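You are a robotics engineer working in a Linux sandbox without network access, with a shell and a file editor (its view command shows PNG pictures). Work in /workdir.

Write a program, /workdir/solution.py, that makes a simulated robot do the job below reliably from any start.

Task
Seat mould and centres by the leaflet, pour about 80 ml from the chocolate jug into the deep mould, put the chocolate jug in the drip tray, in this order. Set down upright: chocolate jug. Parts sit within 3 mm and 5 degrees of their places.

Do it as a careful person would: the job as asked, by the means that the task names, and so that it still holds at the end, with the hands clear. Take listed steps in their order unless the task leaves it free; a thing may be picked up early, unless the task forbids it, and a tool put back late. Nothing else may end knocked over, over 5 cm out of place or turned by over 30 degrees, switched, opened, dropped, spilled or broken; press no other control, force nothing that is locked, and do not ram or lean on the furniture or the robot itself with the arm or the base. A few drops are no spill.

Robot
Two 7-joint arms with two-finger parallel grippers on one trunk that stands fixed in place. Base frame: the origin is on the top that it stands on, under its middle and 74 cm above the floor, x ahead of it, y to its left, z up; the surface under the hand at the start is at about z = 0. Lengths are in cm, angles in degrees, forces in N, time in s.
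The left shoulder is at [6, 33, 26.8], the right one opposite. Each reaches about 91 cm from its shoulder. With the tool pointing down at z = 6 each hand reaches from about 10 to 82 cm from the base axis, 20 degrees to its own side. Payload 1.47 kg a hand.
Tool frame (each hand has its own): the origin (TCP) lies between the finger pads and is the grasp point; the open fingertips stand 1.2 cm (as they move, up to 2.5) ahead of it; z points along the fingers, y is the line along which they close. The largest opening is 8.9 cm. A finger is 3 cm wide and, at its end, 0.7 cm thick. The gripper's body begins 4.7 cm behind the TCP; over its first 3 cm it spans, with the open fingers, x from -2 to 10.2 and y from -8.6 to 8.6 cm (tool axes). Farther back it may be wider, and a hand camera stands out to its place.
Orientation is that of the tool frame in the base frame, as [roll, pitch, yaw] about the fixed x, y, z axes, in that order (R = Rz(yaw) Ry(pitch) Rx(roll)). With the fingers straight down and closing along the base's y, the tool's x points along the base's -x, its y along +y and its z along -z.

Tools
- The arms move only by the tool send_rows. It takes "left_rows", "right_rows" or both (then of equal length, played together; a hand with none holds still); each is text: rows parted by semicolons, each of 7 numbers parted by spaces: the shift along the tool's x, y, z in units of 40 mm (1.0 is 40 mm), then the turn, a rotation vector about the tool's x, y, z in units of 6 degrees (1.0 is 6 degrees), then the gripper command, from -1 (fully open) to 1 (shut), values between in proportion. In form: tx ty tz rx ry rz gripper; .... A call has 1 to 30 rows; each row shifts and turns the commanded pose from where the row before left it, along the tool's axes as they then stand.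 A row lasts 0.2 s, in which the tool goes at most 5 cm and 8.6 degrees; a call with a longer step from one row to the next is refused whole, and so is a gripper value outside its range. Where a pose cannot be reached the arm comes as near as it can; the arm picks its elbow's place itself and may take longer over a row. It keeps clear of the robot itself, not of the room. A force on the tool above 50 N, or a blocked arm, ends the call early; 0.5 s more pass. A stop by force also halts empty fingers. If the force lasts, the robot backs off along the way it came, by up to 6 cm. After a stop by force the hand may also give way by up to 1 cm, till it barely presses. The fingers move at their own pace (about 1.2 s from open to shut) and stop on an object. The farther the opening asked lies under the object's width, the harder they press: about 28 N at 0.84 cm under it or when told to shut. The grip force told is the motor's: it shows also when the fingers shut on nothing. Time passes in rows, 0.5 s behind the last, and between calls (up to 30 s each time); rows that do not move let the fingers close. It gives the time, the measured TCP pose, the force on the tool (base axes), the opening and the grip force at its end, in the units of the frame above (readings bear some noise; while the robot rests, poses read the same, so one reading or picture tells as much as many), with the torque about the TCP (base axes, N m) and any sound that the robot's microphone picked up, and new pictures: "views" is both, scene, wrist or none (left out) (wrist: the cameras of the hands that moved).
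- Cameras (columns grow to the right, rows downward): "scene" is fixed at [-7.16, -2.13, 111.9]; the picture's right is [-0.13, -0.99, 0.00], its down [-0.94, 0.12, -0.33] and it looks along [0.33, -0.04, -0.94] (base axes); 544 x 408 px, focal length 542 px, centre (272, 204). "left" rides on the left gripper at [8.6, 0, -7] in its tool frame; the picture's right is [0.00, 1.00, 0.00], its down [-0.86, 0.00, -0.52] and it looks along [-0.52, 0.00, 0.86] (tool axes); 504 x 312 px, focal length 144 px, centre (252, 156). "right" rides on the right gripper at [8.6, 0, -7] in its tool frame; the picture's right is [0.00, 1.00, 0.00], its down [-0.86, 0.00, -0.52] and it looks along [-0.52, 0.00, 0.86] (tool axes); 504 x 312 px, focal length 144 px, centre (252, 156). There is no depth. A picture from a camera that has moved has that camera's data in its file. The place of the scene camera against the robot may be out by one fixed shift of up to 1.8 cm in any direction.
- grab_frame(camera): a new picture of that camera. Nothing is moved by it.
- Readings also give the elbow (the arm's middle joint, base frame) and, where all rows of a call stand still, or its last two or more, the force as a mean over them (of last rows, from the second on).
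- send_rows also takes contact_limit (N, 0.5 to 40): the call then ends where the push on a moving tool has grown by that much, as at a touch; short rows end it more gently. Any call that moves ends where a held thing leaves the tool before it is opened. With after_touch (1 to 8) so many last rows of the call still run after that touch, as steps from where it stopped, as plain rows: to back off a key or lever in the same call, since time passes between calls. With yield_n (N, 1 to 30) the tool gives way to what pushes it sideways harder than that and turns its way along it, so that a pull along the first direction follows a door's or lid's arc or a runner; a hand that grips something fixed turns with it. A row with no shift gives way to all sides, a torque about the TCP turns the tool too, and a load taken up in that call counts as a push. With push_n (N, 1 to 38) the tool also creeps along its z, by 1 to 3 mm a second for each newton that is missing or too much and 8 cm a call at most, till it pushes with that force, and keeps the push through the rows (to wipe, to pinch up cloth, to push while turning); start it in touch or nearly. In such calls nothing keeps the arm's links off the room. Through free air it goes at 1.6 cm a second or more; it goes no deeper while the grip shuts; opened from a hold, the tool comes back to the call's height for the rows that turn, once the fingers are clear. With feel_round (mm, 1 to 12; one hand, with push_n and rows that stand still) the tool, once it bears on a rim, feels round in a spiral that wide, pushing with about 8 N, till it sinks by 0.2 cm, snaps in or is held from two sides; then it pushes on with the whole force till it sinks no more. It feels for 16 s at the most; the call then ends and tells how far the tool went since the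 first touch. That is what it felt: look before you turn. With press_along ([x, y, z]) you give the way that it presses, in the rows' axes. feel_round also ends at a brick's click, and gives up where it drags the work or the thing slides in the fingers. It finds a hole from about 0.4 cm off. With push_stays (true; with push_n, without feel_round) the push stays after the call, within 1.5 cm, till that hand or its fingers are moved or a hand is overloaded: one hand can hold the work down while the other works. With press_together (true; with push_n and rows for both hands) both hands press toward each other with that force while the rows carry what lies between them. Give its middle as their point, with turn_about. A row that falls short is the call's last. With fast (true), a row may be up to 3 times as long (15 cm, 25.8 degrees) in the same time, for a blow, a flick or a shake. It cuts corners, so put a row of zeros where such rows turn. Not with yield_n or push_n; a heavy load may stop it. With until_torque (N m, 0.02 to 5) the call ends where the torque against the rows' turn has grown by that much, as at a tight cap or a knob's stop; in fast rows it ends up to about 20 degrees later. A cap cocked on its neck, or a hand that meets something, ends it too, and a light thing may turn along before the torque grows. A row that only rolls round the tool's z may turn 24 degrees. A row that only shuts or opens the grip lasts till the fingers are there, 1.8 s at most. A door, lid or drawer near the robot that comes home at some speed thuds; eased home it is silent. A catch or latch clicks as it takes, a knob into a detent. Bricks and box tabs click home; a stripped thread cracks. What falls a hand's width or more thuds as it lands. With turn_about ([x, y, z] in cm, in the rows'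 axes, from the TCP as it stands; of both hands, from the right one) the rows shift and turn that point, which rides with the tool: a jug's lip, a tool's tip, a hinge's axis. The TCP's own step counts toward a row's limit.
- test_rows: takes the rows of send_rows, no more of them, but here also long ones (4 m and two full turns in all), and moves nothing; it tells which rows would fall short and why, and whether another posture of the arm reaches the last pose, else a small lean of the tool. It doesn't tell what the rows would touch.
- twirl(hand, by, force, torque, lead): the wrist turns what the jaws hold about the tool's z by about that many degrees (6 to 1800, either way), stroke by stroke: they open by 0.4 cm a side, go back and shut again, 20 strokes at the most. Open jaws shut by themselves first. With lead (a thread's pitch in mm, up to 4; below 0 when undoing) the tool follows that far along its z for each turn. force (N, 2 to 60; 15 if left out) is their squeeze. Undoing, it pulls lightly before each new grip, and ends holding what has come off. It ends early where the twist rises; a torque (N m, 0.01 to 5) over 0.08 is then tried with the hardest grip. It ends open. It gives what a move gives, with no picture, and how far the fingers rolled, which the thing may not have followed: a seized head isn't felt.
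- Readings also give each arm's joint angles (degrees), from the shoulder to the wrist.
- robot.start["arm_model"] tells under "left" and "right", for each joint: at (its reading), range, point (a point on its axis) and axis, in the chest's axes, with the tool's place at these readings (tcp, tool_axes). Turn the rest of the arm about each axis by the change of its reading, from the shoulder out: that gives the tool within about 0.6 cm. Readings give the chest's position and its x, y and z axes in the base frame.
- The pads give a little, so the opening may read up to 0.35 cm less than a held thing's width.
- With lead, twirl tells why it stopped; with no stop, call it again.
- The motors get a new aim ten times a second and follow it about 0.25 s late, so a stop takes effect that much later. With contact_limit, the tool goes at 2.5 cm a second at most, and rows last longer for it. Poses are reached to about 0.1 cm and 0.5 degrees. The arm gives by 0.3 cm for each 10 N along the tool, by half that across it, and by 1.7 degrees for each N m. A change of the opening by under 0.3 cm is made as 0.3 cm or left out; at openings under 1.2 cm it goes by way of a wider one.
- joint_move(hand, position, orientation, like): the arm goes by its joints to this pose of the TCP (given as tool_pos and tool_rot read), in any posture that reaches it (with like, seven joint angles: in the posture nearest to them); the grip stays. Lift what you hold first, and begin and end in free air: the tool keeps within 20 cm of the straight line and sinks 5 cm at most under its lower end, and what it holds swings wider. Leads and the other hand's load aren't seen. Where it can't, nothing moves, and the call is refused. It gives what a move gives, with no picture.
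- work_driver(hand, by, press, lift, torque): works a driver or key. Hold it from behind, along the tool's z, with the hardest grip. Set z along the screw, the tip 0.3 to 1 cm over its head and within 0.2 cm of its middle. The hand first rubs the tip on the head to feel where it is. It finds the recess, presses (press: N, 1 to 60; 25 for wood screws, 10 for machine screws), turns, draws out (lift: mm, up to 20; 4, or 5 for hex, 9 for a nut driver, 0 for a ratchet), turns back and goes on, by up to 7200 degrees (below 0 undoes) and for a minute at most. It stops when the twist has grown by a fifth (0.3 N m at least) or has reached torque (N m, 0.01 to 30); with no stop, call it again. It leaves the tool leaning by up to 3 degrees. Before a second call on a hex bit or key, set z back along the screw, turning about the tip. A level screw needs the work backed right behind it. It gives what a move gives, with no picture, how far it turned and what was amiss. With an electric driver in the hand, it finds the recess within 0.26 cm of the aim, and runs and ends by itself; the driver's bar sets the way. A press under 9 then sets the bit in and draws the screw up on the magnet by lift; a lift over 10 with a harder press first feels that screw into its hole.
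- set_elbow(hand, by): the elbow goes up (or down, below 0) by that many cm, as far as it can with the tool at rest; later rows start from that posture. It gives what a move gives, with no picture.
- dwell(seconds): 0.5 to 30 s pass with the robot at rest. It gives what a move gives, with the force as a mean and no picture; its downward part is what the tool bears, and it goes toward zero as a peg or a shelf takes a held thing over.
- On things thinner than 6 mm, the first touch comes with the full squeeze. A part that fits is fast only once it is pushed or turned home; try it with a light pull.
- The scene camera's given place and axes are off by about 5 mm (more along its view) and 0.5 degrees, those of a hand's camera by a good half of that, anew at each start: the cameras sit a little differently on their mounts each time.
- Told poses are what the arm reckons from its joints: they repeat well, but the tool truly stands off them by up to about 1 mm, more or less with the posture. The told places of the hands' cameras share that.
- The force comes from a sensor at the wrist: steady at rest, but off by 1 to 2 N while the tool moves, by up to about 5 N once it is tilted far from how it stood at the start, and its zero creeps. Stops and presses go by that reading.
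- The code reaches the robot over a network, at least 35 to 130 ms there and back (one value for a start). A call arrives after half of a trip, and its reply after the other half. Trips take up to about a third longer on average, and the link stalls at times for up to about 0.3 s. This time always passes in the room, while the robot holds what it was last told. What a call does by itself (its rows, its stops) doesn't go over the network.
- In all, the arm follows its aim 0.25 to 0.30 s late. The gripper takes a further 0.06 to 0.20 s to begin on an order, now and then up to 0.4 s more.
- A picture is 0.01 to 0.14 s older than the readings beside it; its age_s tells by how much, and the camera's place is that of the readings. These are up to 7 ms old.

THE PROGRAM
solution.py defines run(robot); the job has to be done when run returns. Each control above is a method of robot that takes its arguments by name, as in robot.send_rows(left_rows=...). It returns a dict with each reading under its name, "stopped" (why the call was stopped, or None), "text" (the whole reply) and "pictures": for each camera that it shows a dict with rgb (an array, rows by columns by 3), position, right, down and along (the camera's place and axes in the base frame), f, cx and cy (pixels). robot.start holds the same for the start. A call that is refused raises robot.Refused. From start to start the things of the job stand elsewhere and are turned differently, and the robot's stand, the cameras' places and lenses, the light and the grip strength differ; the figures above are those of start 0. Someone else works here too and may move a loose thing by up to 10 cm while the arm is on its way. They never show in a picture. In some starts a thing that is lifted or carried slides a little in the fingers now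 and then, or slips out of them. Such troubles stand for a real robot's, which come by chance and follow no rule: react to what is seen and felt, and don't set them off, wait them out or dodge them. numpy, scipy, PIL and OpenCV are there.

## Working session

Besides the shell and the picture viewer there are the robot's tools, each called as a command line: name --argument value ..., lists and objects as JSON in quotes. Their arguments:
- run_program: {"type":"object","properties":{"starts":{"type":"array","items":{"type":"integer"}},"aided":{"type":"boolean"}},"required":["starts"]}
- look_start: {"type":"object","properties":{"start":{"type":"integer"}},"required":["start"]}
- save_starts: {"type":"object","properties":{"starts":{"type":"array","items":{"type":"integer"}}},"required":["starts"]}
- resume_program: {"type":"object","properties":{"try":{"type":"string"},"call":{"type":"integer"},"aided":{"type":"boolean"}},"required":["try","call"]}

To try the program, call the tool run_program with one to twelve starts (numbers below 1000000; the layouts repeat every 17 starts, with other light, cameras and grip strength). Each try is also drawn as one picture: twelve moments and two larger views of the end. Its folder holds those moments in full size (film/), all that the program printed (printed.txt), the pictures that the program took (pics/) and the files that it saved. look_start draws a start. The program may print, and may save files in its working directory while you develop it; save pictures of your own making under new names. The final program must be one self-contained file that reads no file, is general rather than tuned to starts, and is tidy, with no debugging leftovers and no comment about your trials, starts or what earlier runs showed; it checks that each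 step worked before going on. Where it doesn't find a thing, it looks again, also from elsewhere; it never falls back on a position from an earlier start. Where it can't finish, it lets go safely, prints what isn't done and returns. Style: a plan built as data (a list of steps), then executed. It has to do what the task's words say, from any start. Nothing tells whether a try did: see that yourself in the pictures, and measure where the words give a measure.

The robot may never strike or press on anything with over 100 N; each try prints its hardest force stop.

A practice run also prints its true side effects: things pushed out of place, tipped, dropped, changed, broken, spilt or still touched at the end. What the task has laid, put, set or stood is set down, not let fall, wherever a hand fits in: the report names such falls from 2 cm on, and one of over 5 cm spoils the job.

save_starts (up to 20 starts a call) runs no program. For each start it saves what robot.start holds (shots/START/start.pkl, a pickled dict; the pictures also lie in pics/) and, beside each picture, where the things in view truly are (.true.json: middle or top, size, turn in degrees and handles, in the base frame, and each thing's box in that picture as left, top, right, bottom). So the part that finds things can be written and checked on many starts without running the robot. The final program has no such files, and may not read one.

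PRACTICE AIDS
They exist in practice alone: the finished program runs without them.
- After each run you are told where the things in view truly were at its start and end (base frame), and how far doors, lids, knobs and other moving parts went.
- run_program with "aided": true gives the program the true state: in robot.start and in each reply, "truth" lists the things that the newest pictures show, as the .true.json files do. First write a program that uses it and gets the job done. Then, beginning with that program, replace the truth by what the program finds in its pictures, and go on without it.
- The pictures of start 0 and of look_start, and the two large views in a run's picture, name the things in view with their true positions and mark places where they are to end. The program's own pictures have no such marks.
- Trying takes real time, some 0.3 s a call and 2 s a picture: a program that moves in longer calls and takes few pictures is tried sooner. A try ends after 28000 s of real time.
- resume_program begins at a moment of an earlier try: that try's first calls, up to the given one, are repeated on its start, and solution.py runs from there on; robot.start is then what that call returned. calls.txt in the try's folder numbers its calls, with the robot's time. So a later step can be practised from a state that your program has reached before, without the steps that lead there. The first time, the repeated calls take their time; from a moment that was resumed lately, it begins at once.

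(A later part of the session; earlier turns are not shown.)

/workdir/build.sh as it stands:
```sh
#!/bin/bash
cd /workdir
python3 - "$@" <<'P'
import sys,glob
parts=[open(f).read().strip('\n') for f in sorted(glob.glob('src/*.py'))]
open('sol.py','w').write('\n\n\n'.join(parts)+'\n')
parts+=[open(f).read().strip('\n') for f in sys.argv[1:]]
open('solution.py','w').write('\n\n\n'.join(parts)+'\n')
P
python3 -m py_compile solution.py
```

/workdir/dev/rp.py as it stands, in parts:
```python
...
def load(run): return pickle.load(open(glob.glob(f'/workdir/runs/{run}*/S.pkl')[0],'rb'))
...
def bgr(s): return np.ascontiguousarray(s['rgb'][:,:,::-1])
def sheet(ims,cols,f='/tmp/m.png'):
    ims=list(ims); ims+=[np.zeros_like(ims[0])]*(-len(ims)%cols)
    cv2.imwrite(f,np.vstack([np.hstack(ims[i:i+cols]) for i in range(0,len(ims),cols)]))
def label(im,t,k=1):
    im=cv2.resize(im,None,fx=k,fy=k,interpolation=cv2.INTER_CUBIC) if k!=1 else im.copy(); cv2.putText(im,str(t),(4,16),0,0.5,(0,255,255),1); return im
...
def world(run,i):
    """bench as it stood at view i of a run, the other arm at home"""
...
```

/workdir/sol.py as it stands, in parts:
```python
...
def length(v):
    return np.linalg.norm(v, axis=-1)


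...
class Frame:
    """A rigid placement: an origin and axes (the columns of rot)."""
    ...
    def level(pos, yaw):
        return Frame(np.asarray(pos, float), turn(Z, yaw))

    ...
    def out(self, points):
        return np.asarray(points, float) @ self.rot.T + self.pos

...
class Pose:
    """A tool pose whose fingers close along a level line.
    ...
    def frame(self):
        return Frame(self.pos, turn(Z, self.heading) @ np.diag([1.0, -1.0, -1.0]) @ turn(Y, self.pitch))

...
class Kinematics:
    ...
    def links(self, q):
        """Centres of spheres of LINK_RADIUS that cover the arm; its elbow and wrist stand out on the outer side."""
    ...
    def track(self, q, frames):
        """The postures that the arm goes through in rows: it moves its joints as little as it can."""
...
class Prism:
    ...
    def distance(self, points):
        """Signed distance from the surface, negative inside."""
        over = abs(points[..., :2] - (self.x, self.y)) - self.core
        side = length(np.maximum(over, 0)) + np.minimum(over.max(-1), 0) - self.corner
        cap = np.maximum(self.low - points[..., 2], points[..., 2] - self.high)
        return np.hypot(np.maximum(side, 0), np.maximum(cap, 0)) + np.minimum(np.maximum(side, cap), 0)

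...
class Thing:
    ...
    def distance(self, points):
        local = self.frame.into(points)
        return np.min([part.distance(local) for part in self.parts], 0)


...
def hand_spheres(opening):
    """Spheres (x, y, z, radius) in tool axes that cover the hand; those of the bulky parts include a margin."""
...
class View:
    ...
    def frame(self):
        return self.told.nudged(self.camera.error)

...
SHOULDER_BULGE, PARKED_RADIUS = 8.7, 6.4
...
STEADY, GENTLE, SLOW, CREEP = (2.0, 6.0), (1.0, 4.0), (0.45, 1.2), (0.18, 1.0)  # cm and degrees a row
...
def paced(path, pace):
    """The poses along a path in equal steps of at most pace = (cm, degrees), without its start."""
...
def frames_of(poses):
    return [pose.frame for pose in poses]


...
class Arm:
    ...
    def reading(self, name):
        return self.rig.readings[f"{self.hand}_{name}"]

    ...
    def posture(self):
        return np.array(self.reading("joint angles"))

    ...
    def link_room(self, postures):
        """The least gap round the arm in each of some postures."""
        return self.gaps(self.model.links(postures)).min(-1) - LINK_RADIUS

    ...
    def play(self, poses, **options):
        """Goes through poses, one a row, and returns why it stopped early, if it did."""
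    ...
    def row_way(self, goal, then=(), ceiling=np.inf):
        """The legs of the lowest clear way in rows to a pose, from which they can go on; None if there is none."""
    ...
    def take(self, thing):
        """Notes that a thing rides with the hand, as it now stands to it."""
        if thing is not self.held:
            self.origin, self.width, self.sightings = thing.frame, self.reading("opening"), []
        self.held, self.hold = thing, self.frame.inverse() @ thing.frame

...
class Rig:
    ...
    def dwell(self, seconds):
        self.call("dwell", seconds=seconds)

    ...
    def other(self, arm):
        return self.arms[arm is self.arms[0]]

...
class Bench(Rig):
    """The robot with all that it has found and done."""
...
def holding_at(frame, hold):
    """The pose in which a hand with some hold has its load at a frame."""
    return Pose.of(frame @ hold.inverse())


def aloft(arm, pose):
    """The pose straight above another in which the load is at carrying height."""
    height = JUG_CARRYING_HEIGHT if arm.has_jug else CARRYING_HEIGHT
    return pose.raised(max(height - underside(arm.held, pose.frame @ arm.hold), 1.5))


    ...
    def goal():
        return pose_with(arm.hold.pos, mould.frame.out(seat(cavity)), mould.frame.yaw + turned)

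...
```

```bash
cd /workdir && ./build.sh && for r in 036_start216 036_start218; do grep -B3 "SETBACK the right arm fell short" runs/$r/log.txt | cut -c1-160; done; ./py - <<'E'
from rp import *
import re
for run in ['036_start216','036_start218','029_start207']:
    L=open(glob.glob(f'runs/{run}*')[0]+'/log.txt').read().split('\n'); last=0
    for i,l in enumerate(L):
        m=re.search(r'look (\d+)',l)
        if m: last=int(m[1])
        if 'play<feel<pick_centre' in l and ('fell short' in L[i+1] or (run.startswith('029') and ' 437.0' in l)):
            m=re.search(r'send_ (\w) \[(.*?)\] h(\S+) p(\S+)',l); p=Pose(np.array(m[2].split(),float),float(m[3]),float(m[4]))
            b,a,s=world(run,last); sp=hand_spheres(3.4); pts=p.frame.out(sp[:,:3])
            q=a.model.track(a.posture,[p.frame])[-1]
            print(run,p.pos,p.heading,p.pitch,q.round())
            for t in b.fixtures: d=t.distance(pts)-sp[:,3]; dl=t.distance(a.model.links(q[None])[0])-5; print('   ',t.name,t.frame.pos,d.min().round(2),sp[d.argmin()],'links',dl.min().round(1),dl.argmin())
            o=b.other(a); print('    parked',(length(pts[:,None]-o.parked).min(1)-sp[:,3]-PARKED_RADIUS).min().round(2),(length(a.model.links(q[None])[0][:,None]-o.parked).min(1)-5-PARKED_RADIUS).round(1))
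E
sed -n "/STEP stand the jug/,/STEP take/p" runs/036_start205/log.txt | grep -v "look [0-9]" | cut -c1-170 | head -60
```

```text
 197.6   #132 look 39 pick_centre<restage<seat_centre
 197.6     fit standing centre [39] s0.84/45 [14.1 39.9  1. ] y0.0 t0.0 moved[-0.08  0.05  0.  ] true [14.3 39.8  1. ] y143.0 t0 d[-0.2  0.1]
 199.4   #133 send_ r [15.49 39.42  6.92] h149 p24 q o2.68 g0.1 F[0.1, -0.1, -0.1]   play<feel<pick_centre
 199.4 SETBACK the right arm fell short of [15. 39.  3.]
--
 229.1   #158 look 44 pick_centre<restage<seat_centre
 229.1     fit standing centre [44] s0.94/41 [14.08 39.83  1.  ] y0.0 t0.0 moved[-0.02 -0.03  0.  ] true [14.3 39.8  1. ] y143.0 t0 d[-0.22  0.03]
 230.1   #159 send_ r [15.7  39.14  6.9 ] h150 p35 q o3.37 g0.1 F[0.0, 0.2, 0.0]   play<feel<pick_centre
 230.1 SETBACK the right arm fell short of [16. 39.  3.]
 120.1   #69 look 24 pick_centre<restage<seat_centre
 120.1     fit centre [24] s0.94/50 [15.61 22.91  1.  ] y149.5 t90.0 moved[ 0.06 -0.02  0.  ] true [15.5 22.9  1. ] y59.0 t90 d[0.11 0.01]
 121.5   #70 send_ r [16.09 22.58  5.97] h149 p15 q o2.69 g0.2 F[0.0, 0.6, 0.2]   play<feel<pick_centre
 121.5 SETBACK the right arm fell short of [16. 23.  3.]
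036_start216 [15.49 39.42  6.92] 149.0 24.0 [ 61.  63.  30.  57.  -4.  57. -73.]
    trunk [0. 0. 0.] 27.63 [ 0.  -6.6 -7.   2.7] links 11.5 1
    arm base [ 6.01 33.    0.  ] 0.65 [ 0.  -6.6 -7.   2.7] links 7.0 7
    arm base [  5.99 -33.     0.  ] 57.63 [ 0.  -6.6 -7.   2.7] links 17.4 0
    wall [84.7   4.25  0.  ] 55.84 [  0.   0. -24.   5.] links 52.2 3
    wall [ 39.5 -65.2   0. ] 94.59 [  0.   0. -24.   5.] links 50.1 0
    parked 6.26 [27.5 23.1 26.8 21.1 11.3  9.8  9.7  4.9]
036_start216 [15.7  39.14  6.9 ] 150.0 35.0 [ 60.  61.  25.  62.  16.  53. -88.]
    trunk [0. 0. 0.] 27.11 [ 0.  -6.6 -7.   2.7] links 12.5 1
    arm base [ 6.01 33.    0.  ] 2.09 [ 0.  -6.6 -7.   2.7] links 9.7 7
    arm base [  5.99 -33.     0.  ] 56.83 [ 0.  -6.6 -7.   2.7] links 17.3 0
    wall [84.7   4.25  0.  ] 52.08 [  0.   0. -24.   5.] links 51.2 3
    wall [ 39.5 -65.2   0. ] 92.46 [  0.   0. -24.   5.] links 49.4 0
    parked 7.32 [28.6 24.3 28.5 22.1 12.6 11.3 11.2  7. ]
036_start218 [16.09 22.58  5.97] 149.0 15.0 [ 58.  30.  20. 110.   8.  38. -81.]
    trunk [0. 0. 0.] 12.32 [ 0.  -6.6 -7.   2.7] links 10.8 4
    arm base [ 6.02 33.    0.  ] 0.33 [ 8.6  0.  -7.2  2.9] links 14.1 7
    arm base [  6. -33.   0.] 41.7 [ 0.  -6.6 -7.   2.7] links 17.3 0
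    wall [ 34.25 -70.2    0.  ] 83.49 [ 0.  -6.6 -7.   2.7] links 44.5 0
    wall [79.2  0.5  0. ] 52.79 [  0.   0. -24.   5.] links 50.2 3
    parked 2.46 [40.3 35.4 39.  30.1 19.6 15.4 11.2  6.3]
029_start207 [14.63 42.55  6.09] 150.0 36.0 [ 66.  72.  22.  41.  16.  61. -85.]
    trunk [0. 0. 0.] 30.02 [ 0.  -6.6 -7.   2.7] links 9.7 1
    arm base [ 6.01 32.99  0.  ] 1.16 [ 0.  -6.6 -7.   2.7] links 8.2 7
    arm base [  5.99 -33.01   0.  ] 59.84 [ 0.  -6.6 -7.   2.7] links 18.0 0
    wall [ 34.25 -70.2    0.  ] 100.7 [  0.   0. -24.   5.] links 57.7 0
    wall [79.7   0.25  0.  ] 47.85 [  0.   0. -24.   5.] links 46.8 6
    parked 9.24 [23.5 20.1 24.7 19.1  9.2  9.4 11.   6.5]
 721.0 STEP stand the jug in the drip tray (call 428)
 725.1   #429 send_ r [ 32.44 -22.46  14.11] h108 p35 q o5.54 g27.7 F[0.8, 0.8, -2.1]   play<escort<travel
 725.1     sight s0.73/160 [ 32.54 -22.69   7.39] t0 moved[-0.02  0.   -0.01] true [ 32.9 -24.1  11.6] t3
 726.4   #431 send_ r [ 32.4  -22.45  14.97] h108 p35 q o5.54 g27.8 F[0.9, 0.7, -2.2]   play<escort<travel
 726.4     sight s0.75/156 [ 32.45 -22.72   8.26] t1 moved[ 0.01 -0.02  0.01] true [ 32.9 -24.1  12.4] t3
 728.9   #433 send_ r [ 35.72 -24.57  15.05] h94 p35 q o5.54 g27.3 F[0.6, 0.7, -2.1]   play<escort<travel
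 728.9     sight s0.69/160 [ 35.8  -24.77   8.37] t0 moved[0.05 0.05 0.03] true [ 35.8 -26.3  12.5] t3
 731.7   #435 send_ r [ 39.12 -26.59  15.  ] h80 p35 q o5.54 g27.7 F[0.7, 0.3, -2.1]   play<escort<travel
 731.7     sight s0.78/160 [ 39.15 -26.81   8.3 ] t0 moved[-0.02  0.01 -0.02] true [ 38.8 -28.3  12.5] t3
 734.1   #437 send_ r [ 42.45 -28.8   15.04] h67 p35 q o5.54 g27.2 F[0.8, 0.2, -2.1]   play<escort<travel
 734.1     sight s0.81/160 [ 42.39 -29.04   8.32] t0 moved[-0.01  0.01 -0.02] true [ 41.8 -30.4  12.5] t3
 736.6   #439 send_ r [ 45.62 -31.03  14.96] h53 p35 q o5.54 g26.9 F[0.7, 0.1, -1.7]   play<escort<travel
 736.6     sight s0.86/160 [ 45.52 -31.23   8.25] t0 moved[ 0.03 -0.04  0.02] true [ 44.6 -32.4  12.4] t3
 739.1   #441 send_ r [ 48.69 -33.41  15.03] h38 p35 q o5.54 g27.4 F[0.6, -0.1, -1.5]   play<escort<travel
 739.1     sight s0.86/160 [ 48.59 -33.64   8.31] t0 moved[ 0.01  0.02 -0.01] true [ 47.3 -34.5  12.5] t3
 741.6   #443 send_ r [ 51.33 -36.04  15.02] h22 p35 q o5.54 g27.1 F[0.6, -0.2, -1.6]   play<escort<travel
 741.6     sight s0.81/160 [ 51.21 -36.13   8.28] t1 moved[ 0.04  0.01 -0.02] true [ 49.7 -36.7  12.5] t3
 743.6   #445 send_ r [ 52.89 -38.37  14.98] h7 p35 q o5.54 g27.6 F[0.2, -0.3, -1.0]   play<escort<travel
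 743.6     sight s0.82/160 [ 52.7  -38.44   8.26] t0 moved[-0.04  0.01  0.03] true [ 51.1 -38.6  12.5] t3
 745.8   #447 send_ r [ 53.19 -40.36  15.04] h-9 p35 q o5.54 g27.1 F[1.3, 2.3, -1.2]   play<escort<travel
 745.8     sight s0.82/154 [ 52.85 -40.77   8.33] t0 moved[-0.13 -0.37  0.01] true [ 51.3 -40.5  12.5] t3
 745.8 SETBACK the jug has slid in the hand
 745.8     sight s0.80/160 [ 52.91 -40.78   8.29] t0 moved[ 0.05 -0.01 -0.04] true [ 51.4 -40.5  12.5] t3
 745.8   REFUSED joint_move was refused: it found no way there; nothing moved right [-19.0, 1.0, -7.0, 161.0, -103.0, -35.0, 31.0] [ 36.1 -25.4   9.4]
 745.8   REFUSED joint_move was refused: it found no way there; nothing moved right [-19.0, 1.0, -7.0, 161.0, -103.0, -35.0, 31.0] [ 36.1 -25.4   9.4]
 745.8     sight s0.79/160 [ 52.85 -40.87   8.31] t0 moved[-0.06 -0.1   0.02] true [ 51.3 -40.6  12.5] t3
 745.8   REFUSED joint_move was refused: it found no way there; nothing moved right [-13.0, 1.0, -13.0, 162.0, -103.0, -35.0, 31.0] [ 36.1 -25.3   9.3]
 745.8   REFUSED joint_move was refused: it found no way there; nothing moved right [-13.0, 1.0, -13.0, 162.0, -103.0, -35.0, 31.0] [ 36.1 -25.3   9.3]
 745.8     sight s0.80/160 [ 52.9  -40.66   8.31] t0 moved[0.05 0.21 0.  ] true [ 51.4 -40.4  12.5] t3
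 752.2   #456 send_ r [ 52.79 -38.24  12.75] h-4 p33 q o5.54 g27.0 F[-13.7, -20.9, -17.9]   play<escort<travel
 752.2   REFUSED joint_move was refused: it found no way there; nothing moved right [-19.0, 1.0, -7.0, 161.0, -103.0, -35.0, 31.0] [ 36.2 -25.5   9.3]
 752.2   REFUSED joint_move was refused: it found no way there; nothing moved right [-19.0, 1.0, -7.0, 161.0, -103.0, -35.0, 31.0] [ 36.2 -25.5   9.3]
 757.5     TRUTH mould rest [ 48.8 -34.    1. ] 0 -> [ 48.8 -35.1   1. ] 0
 757.5   #459 send_ r [ 54.57 -36.81   8.39] h-2 p35 q o5.54 g27.4 F[0.2, -0.4, -0.7]   play<feel<recover
 758.9     TRUTH chocolate jug [ 52.8 -36.8   5.9] 9 -> [ 53.6 -36.9   4.3] 0
 758.9   #460 send_ r [ 54.57 -36.82   8.39] h-2 p35 q o8.88 g0.0 F[0.2, -0.3, 0.3]   grip<let_go<recover
 761.1   #461 send_ r [ 54.53 -36.86  14.36] h-2 p35 q o8.88 g0.0 F[0.2, -0.2, -0.1]   play<follow<line
 762.9   #462 joint r [ 47.14 -36.58  15.43] h-5 p10 q[-7, -11, 2, 145, 1, 36, -1] o8.88 g0.0 F[0.4, 0.1, 0.1]   
 762.9     fit jug [137] s0.95/160 [ 55.44 -37.02   0.  ] y-6.2 t0.0 moved[-0.09  0.16  0.  ] true [ 53.6 -36.9   4.3] y177.0 t0 d[ 1.84 -0.12]
 762.9     fit jug [137] s0.94/160 [ 55.45 -37.02   0.  ] y-6.2 t0.0 moved[ 0.01 -0.    0.  ] true [ 53.6 -36.9   4.3] y177.0 t0 d[ 1.85 -0.12]
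 762.9     oriented [ 55.43 -37.02   0.  ] -3 true [ 53.6 -36.9   4.3] y177.0 t0 d[ 1.83 -0.12]
 762.9     fit tray [137] s1.00/39 [ 27.46 -47.74   0.  ] y65.6 t0.0 moved[-0.03  0.18  0.  ] true [ 27.5 -47.9   0.4] y-114.0 tNone d[-0.04  0.16]
 766.2   #464 joint r [ 30.44 -41.16  12.61] h-115 p10 q[-28, -35, 18, 165, 1, 51, 101] o8.88 g0.0 F[0.1, 0.5, 0.0]   
 766.2     fit tray [138] s1.00/80 [ 27.5  -47.94   0.  ] y66.5 t0.0 moved[ 0.04 -0.2   0.  ] true [ 27.5 -47.9   0.4] y-114.0 tNone d[-0.   -0.04]
 769.3   #466 joint r [ 48.25 -36.47  15.41] h-4 p10 q[-4, -9, 0, 143, 0, 36, 0] o8.88 g0.1 F[0.3, 0.1, 0.3]   
 769.3     fit jug [139] s1.00/160 [ 55.41 -37.03   0.  ] y-2.4 t0.0 moved[-0.42 -0.01  0.  ] true [ 53.6 -36.9   4.3] y177.0 t0 d[ 1.81 -0.13]
 769.3     fit jug [139] s1.00/160 [ 55.41 -37.03   0.  ] y-2.4 t0.0 moved[-0. -0.  0.] true [ 53.6 -36.9   4.3] y177.0 t0 d[ 1.81 -0.13]
 769.3     oriented [ 55.41 -37.03   0.  ] -2 true [ 53.6 -36.9   4.3] y177.0 t0 d[ 1.81 -0.13]
 776.0   #468 joint r [ 49.77 -36.6   26.75] h-4 p25 q[-4, -24, 0, 143, 0, 36, 0] o8.88 g0.0 F[0.4, 0.1, 0.1]   
 778.0   #469 joint r [ 57.12 -37.34  26.67] h-2 p60 q[-5, -9, -3, 155, -7, -26, 2] o8.88 g0.1 F[0.1, -0.5, 0.3]   
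 779.1   #470 joint r [ 55.4  -37.05  13.43] h-2 p45 q[-5, 6, -4, 155, -10, -26, 5] o8.88 g0.0 F[0.1, -0.2, 0.1]   
 779.1     fit jug [140] s0.97/160 [ 55.37 -37.    -0.15] y-2.1 t0.0 moved[-0.04  0.03 -0.15] true [ 53.6 -36.9   4.3] y177.0 t0 d[ 1.77 -0.1 ]
 783.6   #472 send_ r [ 55.36 -37.07   6.41] h-2 p45 q o8.88 g0.1 F[0.1, -0.3, 0.3]   play<feel<grip_jug
 783.6     fit jug [141] s0.99/150 [ 55.37 -37.03  -0.05] y-2.1 t0.0 moved[ 0.   -0.02  0.1 ] true [ 53.6 -36.9   4.3] y177.0 t0 d[ 1.77 -0.13]
 784.9   #474 send_ r [ 55.36 -37.06   6.41] h-2 p45 q o8.88 g0.0 F[0.2, -0.3, 0.3]   play<feel<grip_jug
 787.1   #475 send_ r [ 55.42 -36.96   6.42] h-2 p45 q o5.54 g27.7 F[0.0, 0.0, 0.4]   grip<grip_jug<take_jug
 787.1     sight s0.98/160 [ 55.43 -37.04  -0.06] t0 moved[ 0.06 -0.02 -0.  ] true [ 53.7 -36.9   4.3] t0
 788.6   #477 send_ r [ 55.42 -36.99   9.1 ] h-2 p45 q o5.54 g27.1 F[0.4, -0.5, -1.1]   play<follow<line
 790.8   #478 send_ r [ 55.4  -37.    10.97] h-2 p45 q o5.54 g27.0 F[0.2, -0.3, -1.1]   play<escort<travel
 790.8     sight s0.95/160 [ 55.38 -37.08   4.5 ] t0 moved[-0.03  0.    0.01] true [ 53.6 -36.9   8.8] t0
```

```bash
cd /workdir && sed -n "/STEP pour/,/STEP stand the jug/p" runs/036_start205/log.txt | grep -v "look [0-9]\|chocolate_level" | cut -c1-170 | head -70; ./py - <<'E'
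from rp import *
S=load('036_start205')
for i in range(116,138): print(i,S[i]['tag'],S[i]['q'].round())
sheet([label(bgr(S[i]),i) for i in (124,128,131,132,133,136)],3)
E
```

```text
 623.2 STEP pour 80 ml into the mould (call 367)
 625.7   #368 joint l [ 26.04 -20.61  23.27] h80 p10 q[94, 30, -30, 78, 8, 83, 145] o2.71 g0.0 F[0.6, 1.0, 0.0]   
 630.1   #369 joint l [43.95 33.47 47.4 ] h-0 p25 q[7, -34, -5, 116, -2, 73, 2] o2.71 g0.1 F[-0.6, 0.7, -0.2]   
 632.2   #370 joint l [47.92 33.02 37.01] h0 p10 q[7, -20, -5, 116, -2, 74, 2] o2.71 g0.0 F[0.2, 0.7, 0.1]   
 635.0   #371 joint r [ 30.1  -41.5   12.59] h-116 p10 q[-29, -36, 18, 165, 1, 51, 101] o2.67 g0.0 F[0.5, 0.5, 0.3]   
 635.0     fit tray [98] s1.00/80 [ 27.49 -47.92   0.  ] y66.5 t0.0 moved[0.09 0.08 0.  ] true [ 27.5 -47.9   0.4] y-114.0 tNone d[-0.01 -0.02]
 637.3   #373 joint r [ 29.51 -22.68  15.38] h-27 p10 q[31, -46, -2, 168, -12, 53, 64] o2.67 g0.1 F[0.2, 0.2, 0.1]   
 637.3     fit jug [99] s1.00/160 [ 36.36 -25.75   0.  ] y52.2 t0.0 moved[-0.04  0.25  0.  ] true [ 35.2 -27.1   4.3] y-128.0 t0 d[1.16 1.35]
 637.3     fit jug [99] s1.00/160 [ 36.36 -25.75   0.  ] y52.2 t0.0 moved[-0.  0.  0.] true [ 35.2 -27.1   4.3] y-128.0 t0 d[1.16 1.35]
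 637.3     oriented [ 36.36 -25.75   0.  ] 52 true [ 35.2 -27.1   4.3] y-128.0 t0 d[1.16 1.35]
 640.9   #375 send_ r [ 29.52 -22.7   15.38] h-27 p10 q o8.88 g0.1 F[0.2, 0.1, 0.0]   grip<grip_jug<take_jug
 642.0   #376 joint r [ 31.31 -21.62  22.37] h-26 p19 q[30, -62, 0, 169, -11, 52, 63] o8.88 g0.2 F[0.4, 0.1, 0.0]   
 644.9   #377 joint r [ 38.63 -27.18  19.63] h52 p38 q[-31, -22, 7, 156, -118, -40, 51] o8.88 g0.0 F[0.8, 0.0, 0.0]   
 646.1   #378 joint r [ 36.31 -25.79  13.49] h52 p35 q[-31, -6, 7, 156, -117, -40, 50] o8.88 g0.0 F[0.6, 0.0, -0.5]   
 646.1     fit jug [100] s0.97/160 [ 36.37 -25.9   -0.1 ] y52.0 t0.0 moved[ 0.01 -0.15 -0.1 ] true [ 35.2 -27.1   4.3] y-128.0 t0 d[1.17 1.2 ]
 650.6   #380 send_ r [ 36.4  -25.94   6.32] h52 p35 q o8.88 g0.1 F[0.8, 0.3, -0.6]   play<feel<grip_jug
 650.6     fit jug [101] s0.84/141 [ 36.35 -25.85   0.04] y52.0 t0.0 moved[-0.02  0.05  0.14] true [ 35.2 -27.1   4.3] y-128.0 t0 d[1.15 1.25]
 651.9   #382 send_ r [ 36.37 -25.83   6.52] h52 p35 q o8.88 g0.0 F[0.8, 0.2, -0.6]   play<feel<grip_jug
 654.1   #383 send_ r [ 36.37 -25.81   6.52] h52 p35 q o5.54 g28.2 F[0.7, 0.2, -0.5]   grip<grip_jug<take_jug
 654.1     sight s0.93/160 [ 36.41 -25.88   0.  ] t0 moved[ 0.06 -0.02 -0.04] true [ 35.3 -27.1   4.3] t0
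 655.6   #385 send_ r [ 36.36 -25.81   9.13] h52 p35 q o5.54 g27.9 F[0.6, 0.2, -2.8]   play<follow<line
 662.1   #386 joint r [ 54.61 -38.85  13.42] h23 p36 q[-33, 5, 12, 147, -59, -15, 12] o5.54 g27.5 F[0.5, -0.3, -1.5]   
 662.1     sight s0.92/160 [ 55.37 -40.65   7.17] t17 moved[ 0.03  0.01 -0.03] true [ 53.3 -40.1  11.2] t17
 663.5   #388 joint r [ 56.46 -43.75  20.95] h4 p35 q[-17, -6, 3, 142, -36, 8, 10] o5.54 g27.4 F[0.1, 0.0, -1.7]   
 663.5     sight s0.90/160 [ 56.38 -45.91  14.79] t19 moved[ 0.02 -0.    0.02] true [ 54.7 -44.5  18.8] t19
 665.0   #390 joint r [ 52.72 -31.04  25.69] h28 p29 q[12, -20, -10, 145, -11, 23, -21] o5.54 g27.9 F[0.5, -0.3, -1.7]   
 665.0     sight s0.84/160 [ 52.85 -32.99  19.47] t17 moved[-0.01  0.06 -0.01] true [ 51.2 -32.4  23.7] t17
 666.7   #392 joint r [ 40.29 -34.55  20.68] h43 p21 q[6, -34, -17, 155, 10, 46, -58] o5.54 g27.7 F[0.7, 0.0, -2.5]   
 666.7     sight s0.91/160 [ 39.1  -35.72  14.37] t15 moved[ 0.   -0.09  0.02] true [ 38.7 -36.1  18.8] t15
 669.1   #394 joint r [ 32.42 -22.59  10.73] h108 p35 q[15, -16, -16, 158, 36, 55, -134] o5.54 g27.6 F[0.8, 0.8, -2.8]   
 669.1     sight s0.84/160 [ 32.42 -22.64   4.24] t0 moved[-0.09 -0.04  0.03] true [ 32.9 -24.3   8.4] t0
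 669.1     fit mould [108] s0.93/200 [27.86 -8.63  0.55] y170.2 t0.0 moved[-0.08  0.05  0.  ] true [27.9 -8.6  1.5] y-10.0 t0 d[-0.04 -0.03]
 671.8   #397 dwell r [ 32.4  -22.61  10.72] h108 p35 q o5.54 g27.5 F[0.8, 0.8, -3.0]   
 671.8     sight s0.83/160 [ 32.4  -22.67   4.24] t0 moved[ 0.01 -0.    0.01] true [ 32.9 -24.3   8.4] t0
 671.8     sight s0.81/160 [ 32.4  -22.67   4.24] t0 moved[-0. -0. -0.] true [ 32.9 -24.3   8.4] t0
 671.8     gauge 96.37149953670209
 671.8     tilt_keeping 60.80445869909443
 671.8     tilt_keeping 86.42479713153297
 671.8     fit carrier [111] s1.00/91 [27.88 -8.6   0.  ] y170.5 t0.0 moved[-0.03  0.05  0.  ] true [27.9 -8.6  0.7] y170.0 t0 d[-0.02  0.  ]
 674.0   #401 send_ r [ 32.36 -22.52  10.66] h108 p35 q o5.54 g27.7 F[0.5, 1.1, -3.0]   play<follow<line
 675.8   #402 send_ r [ 32.14 -21.45  11.19] h108 p21 q o5.54 g27.7 F[0.6, 0.8, -2.7]   play<escort<tip_jug
 675.8     sight s0.86/160 [ 32.68 -23.16   4.75] t14 moved[ 0.07 -0.18 -0.16] true [ 32.8 -23.6   9.1] t11
 678.3   #404 send_ r [ 30.74 -17.79  11.25] h108 p10 q o5.54 g27.1 F[0.5, 0.5, -1.9]   play<escort<tip_jug
 678.3     sight s0.88/160 [ 31.73 -20.68   5.24] t25 moved[ 0.03 -0.06 -0.03] true [ 31.5 -20.3   9.7] t22
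 680.7   #406 send_ r [ 29.72 -14.12  11.12] h108 p-0 q o5.54 g27.6 F[0.3, 0.2, -1.7]   play<escort<tip_jug
 680.7     sight s0.84/160 [ 30.98 -17.98   5.77] t35 moved[-0.01  0.05  0.  ] true [ 30.6 -16.8  10. ] t33
 682.6   #408 send_ r [ 29.11 -12.25  10.56] h108 p-14 q o5.54 g27.7 F[0.1, 0.2, -1.7]   play<escort<tip_jug
 682.6     sight s0.66/160 [ 30.72 -17.2    6.3 ] t49 moved[-0.01 -0.   -0.02] true [ 30.  -15.1  10.2] t46
 684.0   #410 send_ r [ 29.1  -12.21  10.26] h108 p-18 q o5.54 g27.3 F[0.0, 0.4, -1.5]   play<escort<tip_jug
 684.0     sight s0.67/160 [ 30.79 -17.45   6.41] t53 moved[-0.03 -0.03  0.04] true [ 30.  -15.1  10.1] t50
 691.0   #412 send_ r [ 28.5  -10.76   9.4 ] h108 p-51 q o5.54 g28.0 F[-0.2, 0.3, -0.2]   play<follow<tip_jug
 703.5   #413 dwell r [ 28.5  -10.76   9.37] h108 p-51 q o5.54 g28.2 F[-0.2, 0.1, 0.1]   
 706.1   #414 send_ r [ 29.05 -12.21  10.32] h108 p-18 q o5.54 g27.9 F[0.3, 0.3, -0.6]   play<follow<tip_jug
 708.7   #415 dwell r [ 29.05 -12.21  10.31] h108 p-18 q o5.54 g27.3 F[0.2, 0.2, -0.6]   
 710.4   #416 send_ r [ 29.46 -13.27  11.06] h108 p-3 q o5.54 g27.3 F[0.1, 0.3, -1.1]   play<escort<tip_jug
 710.4     sight s0.82/160 [ 30.8  -17.35   5.9 ] t38 moved[ 0.04  0.03 -0.01] true [ 30.4 -16.   10.1] t35
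 712.8   #418 send_ r [ 30.48 -16.83  11.19] h108 p8 q o5.54 g27.4 F[0.5, 0.5, -1.1]   play<escort<tip_jug
 712.8     sight s0.88/160 [ 31.54 -19.96   5.35] t27 moved[ 0.   -0.02  0.01] true [ 31.3 -19.4   9.7] t24
 715.2   #420 send_ r [ 31.83 -20.49  11.18] h108 p18 q o5.54 g27.2 F[0.6, 0.3, -1.6]   play<escort<tip_jug
 715.2     sight s0.91/160 [ 32.49 -22.58   4.85] t17 moved[-0.01  0.02  0.01] true [ 32.5 -22.8   9.2] t14
 717.3   #422 send_ r [ 32.4  -22.68  10.84] h108 p32 q o5.54 g27.2 F[0.8, 0.6, -2.0]   play<escort<tip_jug
 717.3     sight s0.73/160 [ 32.61 -23.31   4.14] t4 moved[ 0.02  0.01 -0.03] true [ 32.9 -24.4   8.4] t1
 718.4   #424 send_ r [ 32.41 -22.46  10.72] h108 p35 q o5.54 g27.3 F[0.8, 0.7, -2.0]   play<escort<tip_jug
 718.4     sight s0.74/160 [ 32.52 -22.69   4.  ] t0 moved[ 0.01 -0.01  0.01] true [ 32.9 -24.1   8.2] t3
 721.0   #426 dwell r [ 32.4  -22.46  10.72] h108 p35 q o5.54 g27.4 F[0.9, 0.8, -1.9]   
 721.0     sight s0.73/160 [ 32.52 -22.69   4.  ] t0 moved[ 0.01 -0.   -0.01] true [ 32.9 -24.1   8.2] t3
 721.0     sight s0.73/160 [ 32.52 -22.69   4.  ] t0 moved[-0.    0.    0.01] true [ 32.9 -24.1   8.2] t3
 721.0     gauge 16.891166239670525
 721.0 STEP stand the jug in the drip tray (call 428)
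116 sight_jug<_sjw<check_jug [ 12. -15.  39. 152.  -8.  50. -53.]
117 sight_jug<_sjw<check_jug [ 15. -22.  28. 158.  12.  44. -76.]
118 sight_jug<_sjw<check_jug [ 16. -26.  14. 163.  21.  43. -94.]
119 sight_jug<_sjw<check_jug [  14.  -24.    1.  162.   26.   46. -112.]
120 sight_jug<_sjw<check_jug [  13.  -18.  -12.  159.   34.   53. -130.]
121 sight_jug<_sjw<check_jug [  14.  -16.  -14.  158.   36.   55. -134.]
122 sight_jug<_sjw<check_jug [  14.  -16.  -14.  158.   36.   55. -134.]
123 sight_jug<_sjw<check_jug [  14.  -16.  -14.  158.   36.   55. -134.]
124 sight_jug<_sjw<check_jug [  12.  -22.  -14.  156.   33.   61. -128.]
125 sight_jug<_sjw<check_jug [  12.  -22.  -14.  156.   32.   63. -127.]
126 sight_jug<_sjw<check_jug [   9.  -22.  -15.  156.   36.   57. -121.]
127 sight_jug<_sjw<check_jug [   8.  -20.  -15.  155.   41.   50. -115.]
128 sight_jug<_sjw<check_jug [   7.  -18.  -15.  154.   45.   43. -109.]
129 sight_jug<_sjw<check_jug [   7.  -15.  -14.  153.   52.   35. -102.]
130 sight_jug<_sjw<check_jug [  7. -12. -12. 151.  58.  24. -94.]
131 sight_jug<_sjw<check_jug [  8.  -8. -11. 149.  64.  14. -84.]
132 sight_jug<_sjw<check_jug [  8.  -4.  -8. 148.  63.   4. -69.]
133 sight_jug<_sjw<check_jug [-25.  -4.  20. 153.  17.  -4. -13.]
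134 sight_jug<_sjw<put_back [-25.  -4.  20. 153.  17.  -4. -13.]
135 sight_jug<_sjw<put_back [-25.  -4.  20. 153.  17.  -4. -13.]
136 sight_jug<_sjw<put_back [-25.  -4.  20. 153.  17.  -4. -13.]
137 observe<locate<jug_is_in_tray [ -7. -11.   2. 145.   1.  36.  -1.]
```

View /tmp/m.png

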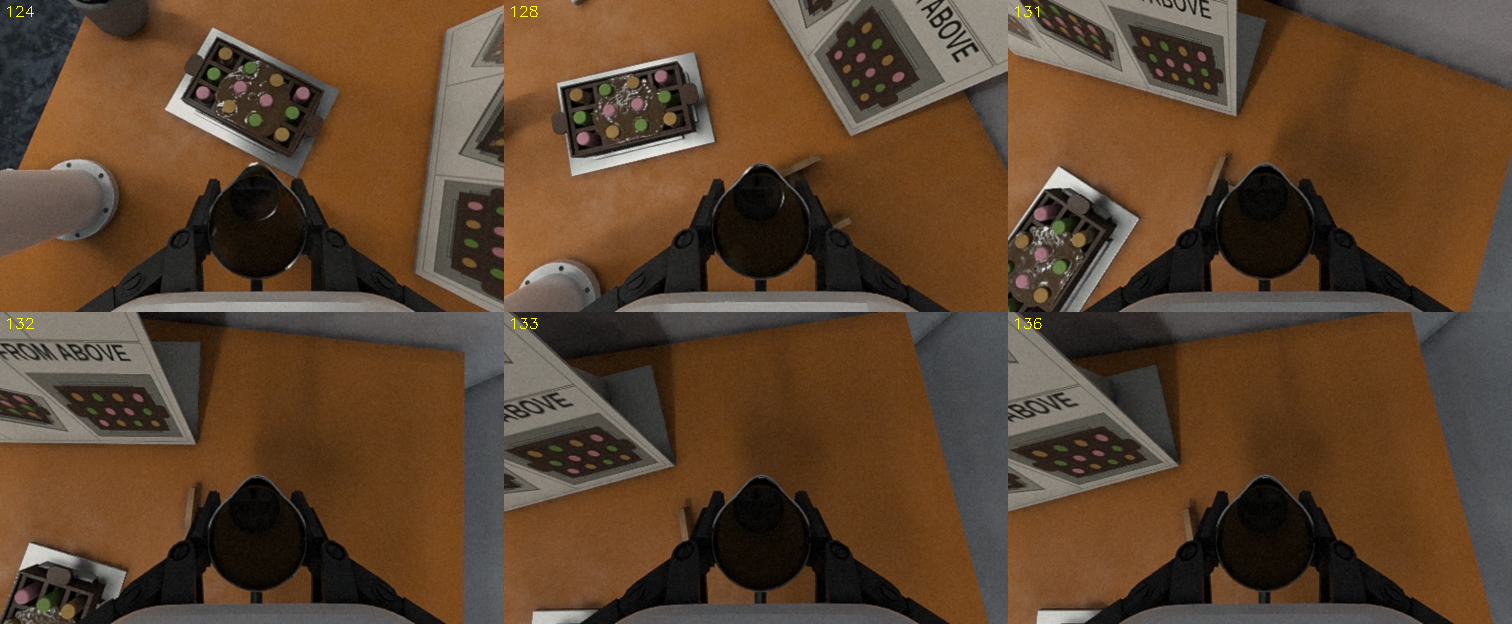

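```bash
cd /workdir && ./py - <<'E'
from rp import *
b,a,s=world('036_start205',136)
jug=b['jug']; a.asked=0.0; b.readings['right_opening']=5.54; a.take(jug)
a.origin=Frame.level([36.36,-25.75,0],52)
pose=holding_at(a.origin,a.hold); goal=aloft(a,pose)
print(a.pose.pos,a.pose.heading,goal.pos,goal.heading)
w=a.row_way(goal,[pose]); print(w and [l[[0,-1]] for l in w])
if w:
    for leg in w:
        ps=paced(leg,GENTLE); Q=a.model.track(a.posture,frames_of(ps))
        for p,q in zip(ps,Q): print(p.pos,round(p.heading),q.round(),a.link_room(q[None]).round(1))
print(a.model.low,a.model.high)
E
sed -n 444,460p runs/036_start205/calls.txt | cut -c1-250; ls runs/036_start205 runs/036_start205/film; grep -v "^real" runs/036_start205/printed.txt | head
```

```text
[ 53.18 -40.33  15.01] -9.212431886774183 [ 36.04 -25.19   9.31] 52.06375060659943
None
[-175. -116. -175.   -3. -175.  -95. -175.] [175. 118. 175. 181. 175. 178. 175.]
444 743.7 s grab_frame
445 745.8 s send_rows
446 745.9 s grab_frame
447 745.9 s grab_frame
448 747.7 s grab_frame
449 749.5 s grab_frame
450 752.2 s send_rows
451 757.5 s send_rows
452 758.9 s send_rows
453 761.1 s send_rows
454 762.9 s joint_move
455 762.9 s grab_frame
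456 766.2 s joint_move
457 766.3 s grab_frame
458 769.3 s joint_move
459 769.3 s grab_frame
460 776.0 s joint_move
runs/036_start205:
S.pkl
calls.txt
film
film.png
log.txt
pics
printed.txt
solution.py
start.pkl

runs/036_start205/film:
00_0s.png
01_46s.png
02_69s.png
03_109s.png
04_157s.png
05_201s.png
06_278s.png
07_347s.png
08_481s.png
09_663s.png
10_742s.png
11_829s.png
seat a marzipan centre in row 3, place 3: the left arm finds no clear way to [49. 42.  7.]
stand the jug in the drip tray: the jug has slid in the hand
All done.
```

```bash
cd /workdir && cp sol.py solution.py && cat >> solution.py <<'E'

def run(robot):
    import pickle
    np.set_printoptions(suppress=True,precision=2,linewidth=200)
    st=pickle.loads(__import__('base64').b64decode(BLOB))
    class R:
        def __getattr__(s,n): return getattr(robot,n)
    r=R(); r.start=dict(st); r.start.update({k:v for k,v in robot.dwell(seconds=0.5).items() if k!='pictures'})
    b=Bench(r); a=b.arms[1]; a.asked=0.0
    def show(t): print(t,b.readings['t'],a.pose.pos,round(a.pose.heading),round(a.pose.pitch),a.posture.round(),a.reading('contact_force'),a.reading('elbow'),b.readings.get('stopped'))
    show('start'); p=a.pose
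    for k in range(3):
        ps=[Pose(p.pos+np.array([-0.3,0.9,-0.2])*i,p.heading+2.5*i,35) for i in range(4*k+1,4*k+5)]
        print('pred',a.model.track(a.posture,frames_of(ps))[-1].round())
        a.play(ps,contact_limit=5.0); show(k); print(b.readings['text'][:400]); b.dwell(1.0); show('rest')
        robot.grab_frame(camera='scene')
E
./py - <<'E'
import pickle,base64
st=pickle.load(open('runs/036_start205/start.pkl','rb')); st.pop('truth',None)
open('solution.py','a').write(f'\nBLOB="{base64.b64encode(pickle.dumps(st)).decode()}"\n')
E
```

```text
(no output)
```

resume_program --try "036_start205" --call 449 --aided true

```text
start 205: the program ran to its end; ended at 757 s after 10 calls; force stops 0; side effects: chocolate jug is still touched; picture: runs/037_start205/film.png
truly, at the start (base frame, cm): steel carrier middle [27.9, -8.6, 0.7], turned 170.0 degrees; deep mould middle [48.8, -34.0, 3.0], turned -89.0 degrees; marshmallow centre middle [22.6, 33.9, 1.8], turned -74.0 degrees; biscuit centre middle [27.6, 35.3, 1.8], turned -74.0 degrees; marzipan centre middle [34.6, 43.0, 1.0], turned 10.0 degrees; biscuit centre middle [32.7, 31.0, 1.8], turned -95.0 degrees; marzipan centre middle [60.2, 20.2, 1.0], turned 32.0 degrees; marshmallow centre middle [24.1, 28.9, 1.8], turned -74.0 degrees; marshmallow centre middle [25.5, 23.9, 1.8], turned -74.0 degrees; marzipan centre middle [36.7, 27.7, 1.8], turned 47.0 degrees; biscuit centre middle [31.2, 21.6, 1.8], turned 42.0 degrees; marzipan centre middle [46.3, -1.0, 1.0], turned -177.0 degrees; biscuit centre middle [42.7, 10.5, 1.0], turned 117.0 degrees; marshmallow centre middle [26.2, 16.0, 1.8], turned 142.0 degrees; chocolate jug middle [35.2, -27.1, 4.3], turned -128.0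 degrees; drip tray top [27.5, -47.9, 0.4], turned -114.0 degrees
truly, at the end (base frame, cm): steel carrier middle [27.9, -8.6, 0.7], turned 170.0 degrees; deep mould middle [27.9, -8.6, 1.5], turned -10.0 degrees; marshmallow centre middle [35.3, -6.2, 1.9], turned -103.0 degrees; biscuit centre middle [21.8, -3.9, 1.9], turned -89.0 degrees; marzipan centre middle [26.3, -4.8, 1.9], turned -79.0 degrees; biscuit centre middle [30.7, -5.6, 1.9], turned -110.0 degrees; marzipan centre middle [21.1, -7.6, 1.9], turned -149.0 degrees; marshmallow centre middle [25.7, -8.3, 1.9], turned -89.0 degrees; marshmallow centre middle [30.1, -9.1, 1.9], turned -103.0 degrees; marzipan centre middle [34.6, -9.7, 1.9], turned 18.0 degrees; biscuit centre middle [25.0, -11.8, 1.9], turned 28.0 degrees; marzipan centre middle [29.5, -12.6, 1.9], turned -177.0 degrees; biscuit centre middle [34.0, -13.4, 1.9], turned 87.0 degrees; marshmallow centre middle [20.5, -11.0, 1.9], turned 128.0 degrees; chocolate jug middle [47.9, -30.2, 10.0], turned -160.0 degrees; drip tray top [27.5, -47.9, 0.4], turned -114.0 degrees
start 744.4 [ 53.22 -40.36  14.97] -9 35 [-25.  -4.  20. 153.  16.  -5. -12.] [1.1, 1.7, -1.5] [9.49, -32.7, 56.4] None
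pred [ 18.  -4. -14. 151.  58.  -4. -55.]
0 746.8 [ 51.93 -36.91  14.3 ] 0 35 [ 21.  -5. -17. 152.  51.  -4. -49.] [0.2, 0.0, -0.3] [8.91, -33.51, 56.4] None
t: 746.8
left_tool_pos: [47.99, 32.99, 36.99]
left_tool_rot: [179.9, -10.1, 0.0]
left_contact_force: [0.5, 0.3, 0.0]
left_wrist_torque: [-0.01, 0.05, 0.0]
left_opening: 2.71
left_grasp_force: 0.1
left_joint angles: [6.5, -19.4, -5.3, 115.9, -2.0, 73.3, 1.8]
left_elbow: [1.29, 34.01, 56.2]
right_tool_pos: [51.93, -36.91, 14.3]
right_tool_rot: [179.7, -35.1, 0.6]
right_contact_force: [0.2, 0.0, -0.3
rest 748.4 [ 51.93 -36.96  14.21] 0 35 [ 21.  -5. -17. 152.  52.  -4. -50.] [0.5, -0.2, -1.1] [9.02, -33.51, 56.4] None
pred [ 38.  -6. -29. 150.  75.  -1. -78.]
1 750.9 [ 50.83 -33.13  13.41] 11 35 [ 34.  -6. -25. 150.  75.  -1. -78.] [0.3, -0.2, -1.2] [8.81, -33.8, 56.41] None
t: 750.9
left_tool_pos: [47.99, 32.99, 36.98]
left_tool_rot: [179.9, -10.1, 0.0]
left_contact_force: [0.6, 0.3, 0.1]
left_wrist_torque: [0.0, 0.08, 0.0]
left_opening: 2.71
left_grasp_force: 0.1
left_joint angles: [6.5, -19.4, -5.3, 115.9, -2.0, 73.3, 1.8]
left_elbow: [1.29, 34.01, 56.2]
right_tool_pos: [50.83, -33.13, 13.41]
right_tool_rot: [-179.8, -35.0, 10.5]
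right_contact_force: [0.3, -0.2, -1
rest 752.4 [ 50.83 -33.14  13.41] 11 35 [ 34.  -6. -25. 150.  75.  -1. -78.] [0.3, -0.3, -1.1] [8.81, -33.8, 56.41] None
pred [ 37.  -6. -26. 151.  82.   3. -91.]
2 754.9 [ 49.55 -29.58  12.53] 21 35 [ 43.  -7. -31. 151.  84.   2. -92.] [0.4, -0.2, -1.2] [8.72, -34.2, 56.42] None
t: 754.9
left_tool_pos: [47.99, 32.99, 36.98]
left_tool_rot: [179.9, -10.1, 0.0]
left_contact_force: [0.7, 0.2, 0.2]
left_wrist_torque: [0.0, 0.08, 0.0]
left_opening: 2.71
left_grasp_force: 0.0
left_joint angles: [6.5, -19.4, -5.3, 115.9, -2.0, 73.3, 1.8]
left_elbow: [1.29, 34.01, 56.2]
right_tool_pos: [49.55, -29.58, 12.53]
right_tool_rot: [179.9, -35.2, 20.7]
right_contact_force: [0.4, -0.2, -1.
rest 756.5 [ 49.55 -29.59  12.52] 21 35 [ 43.  -7. -31. 151.  84.   2. -92.] [0.4, -0.2, -1.2] [8.72, -34.2, 56.42] None
```

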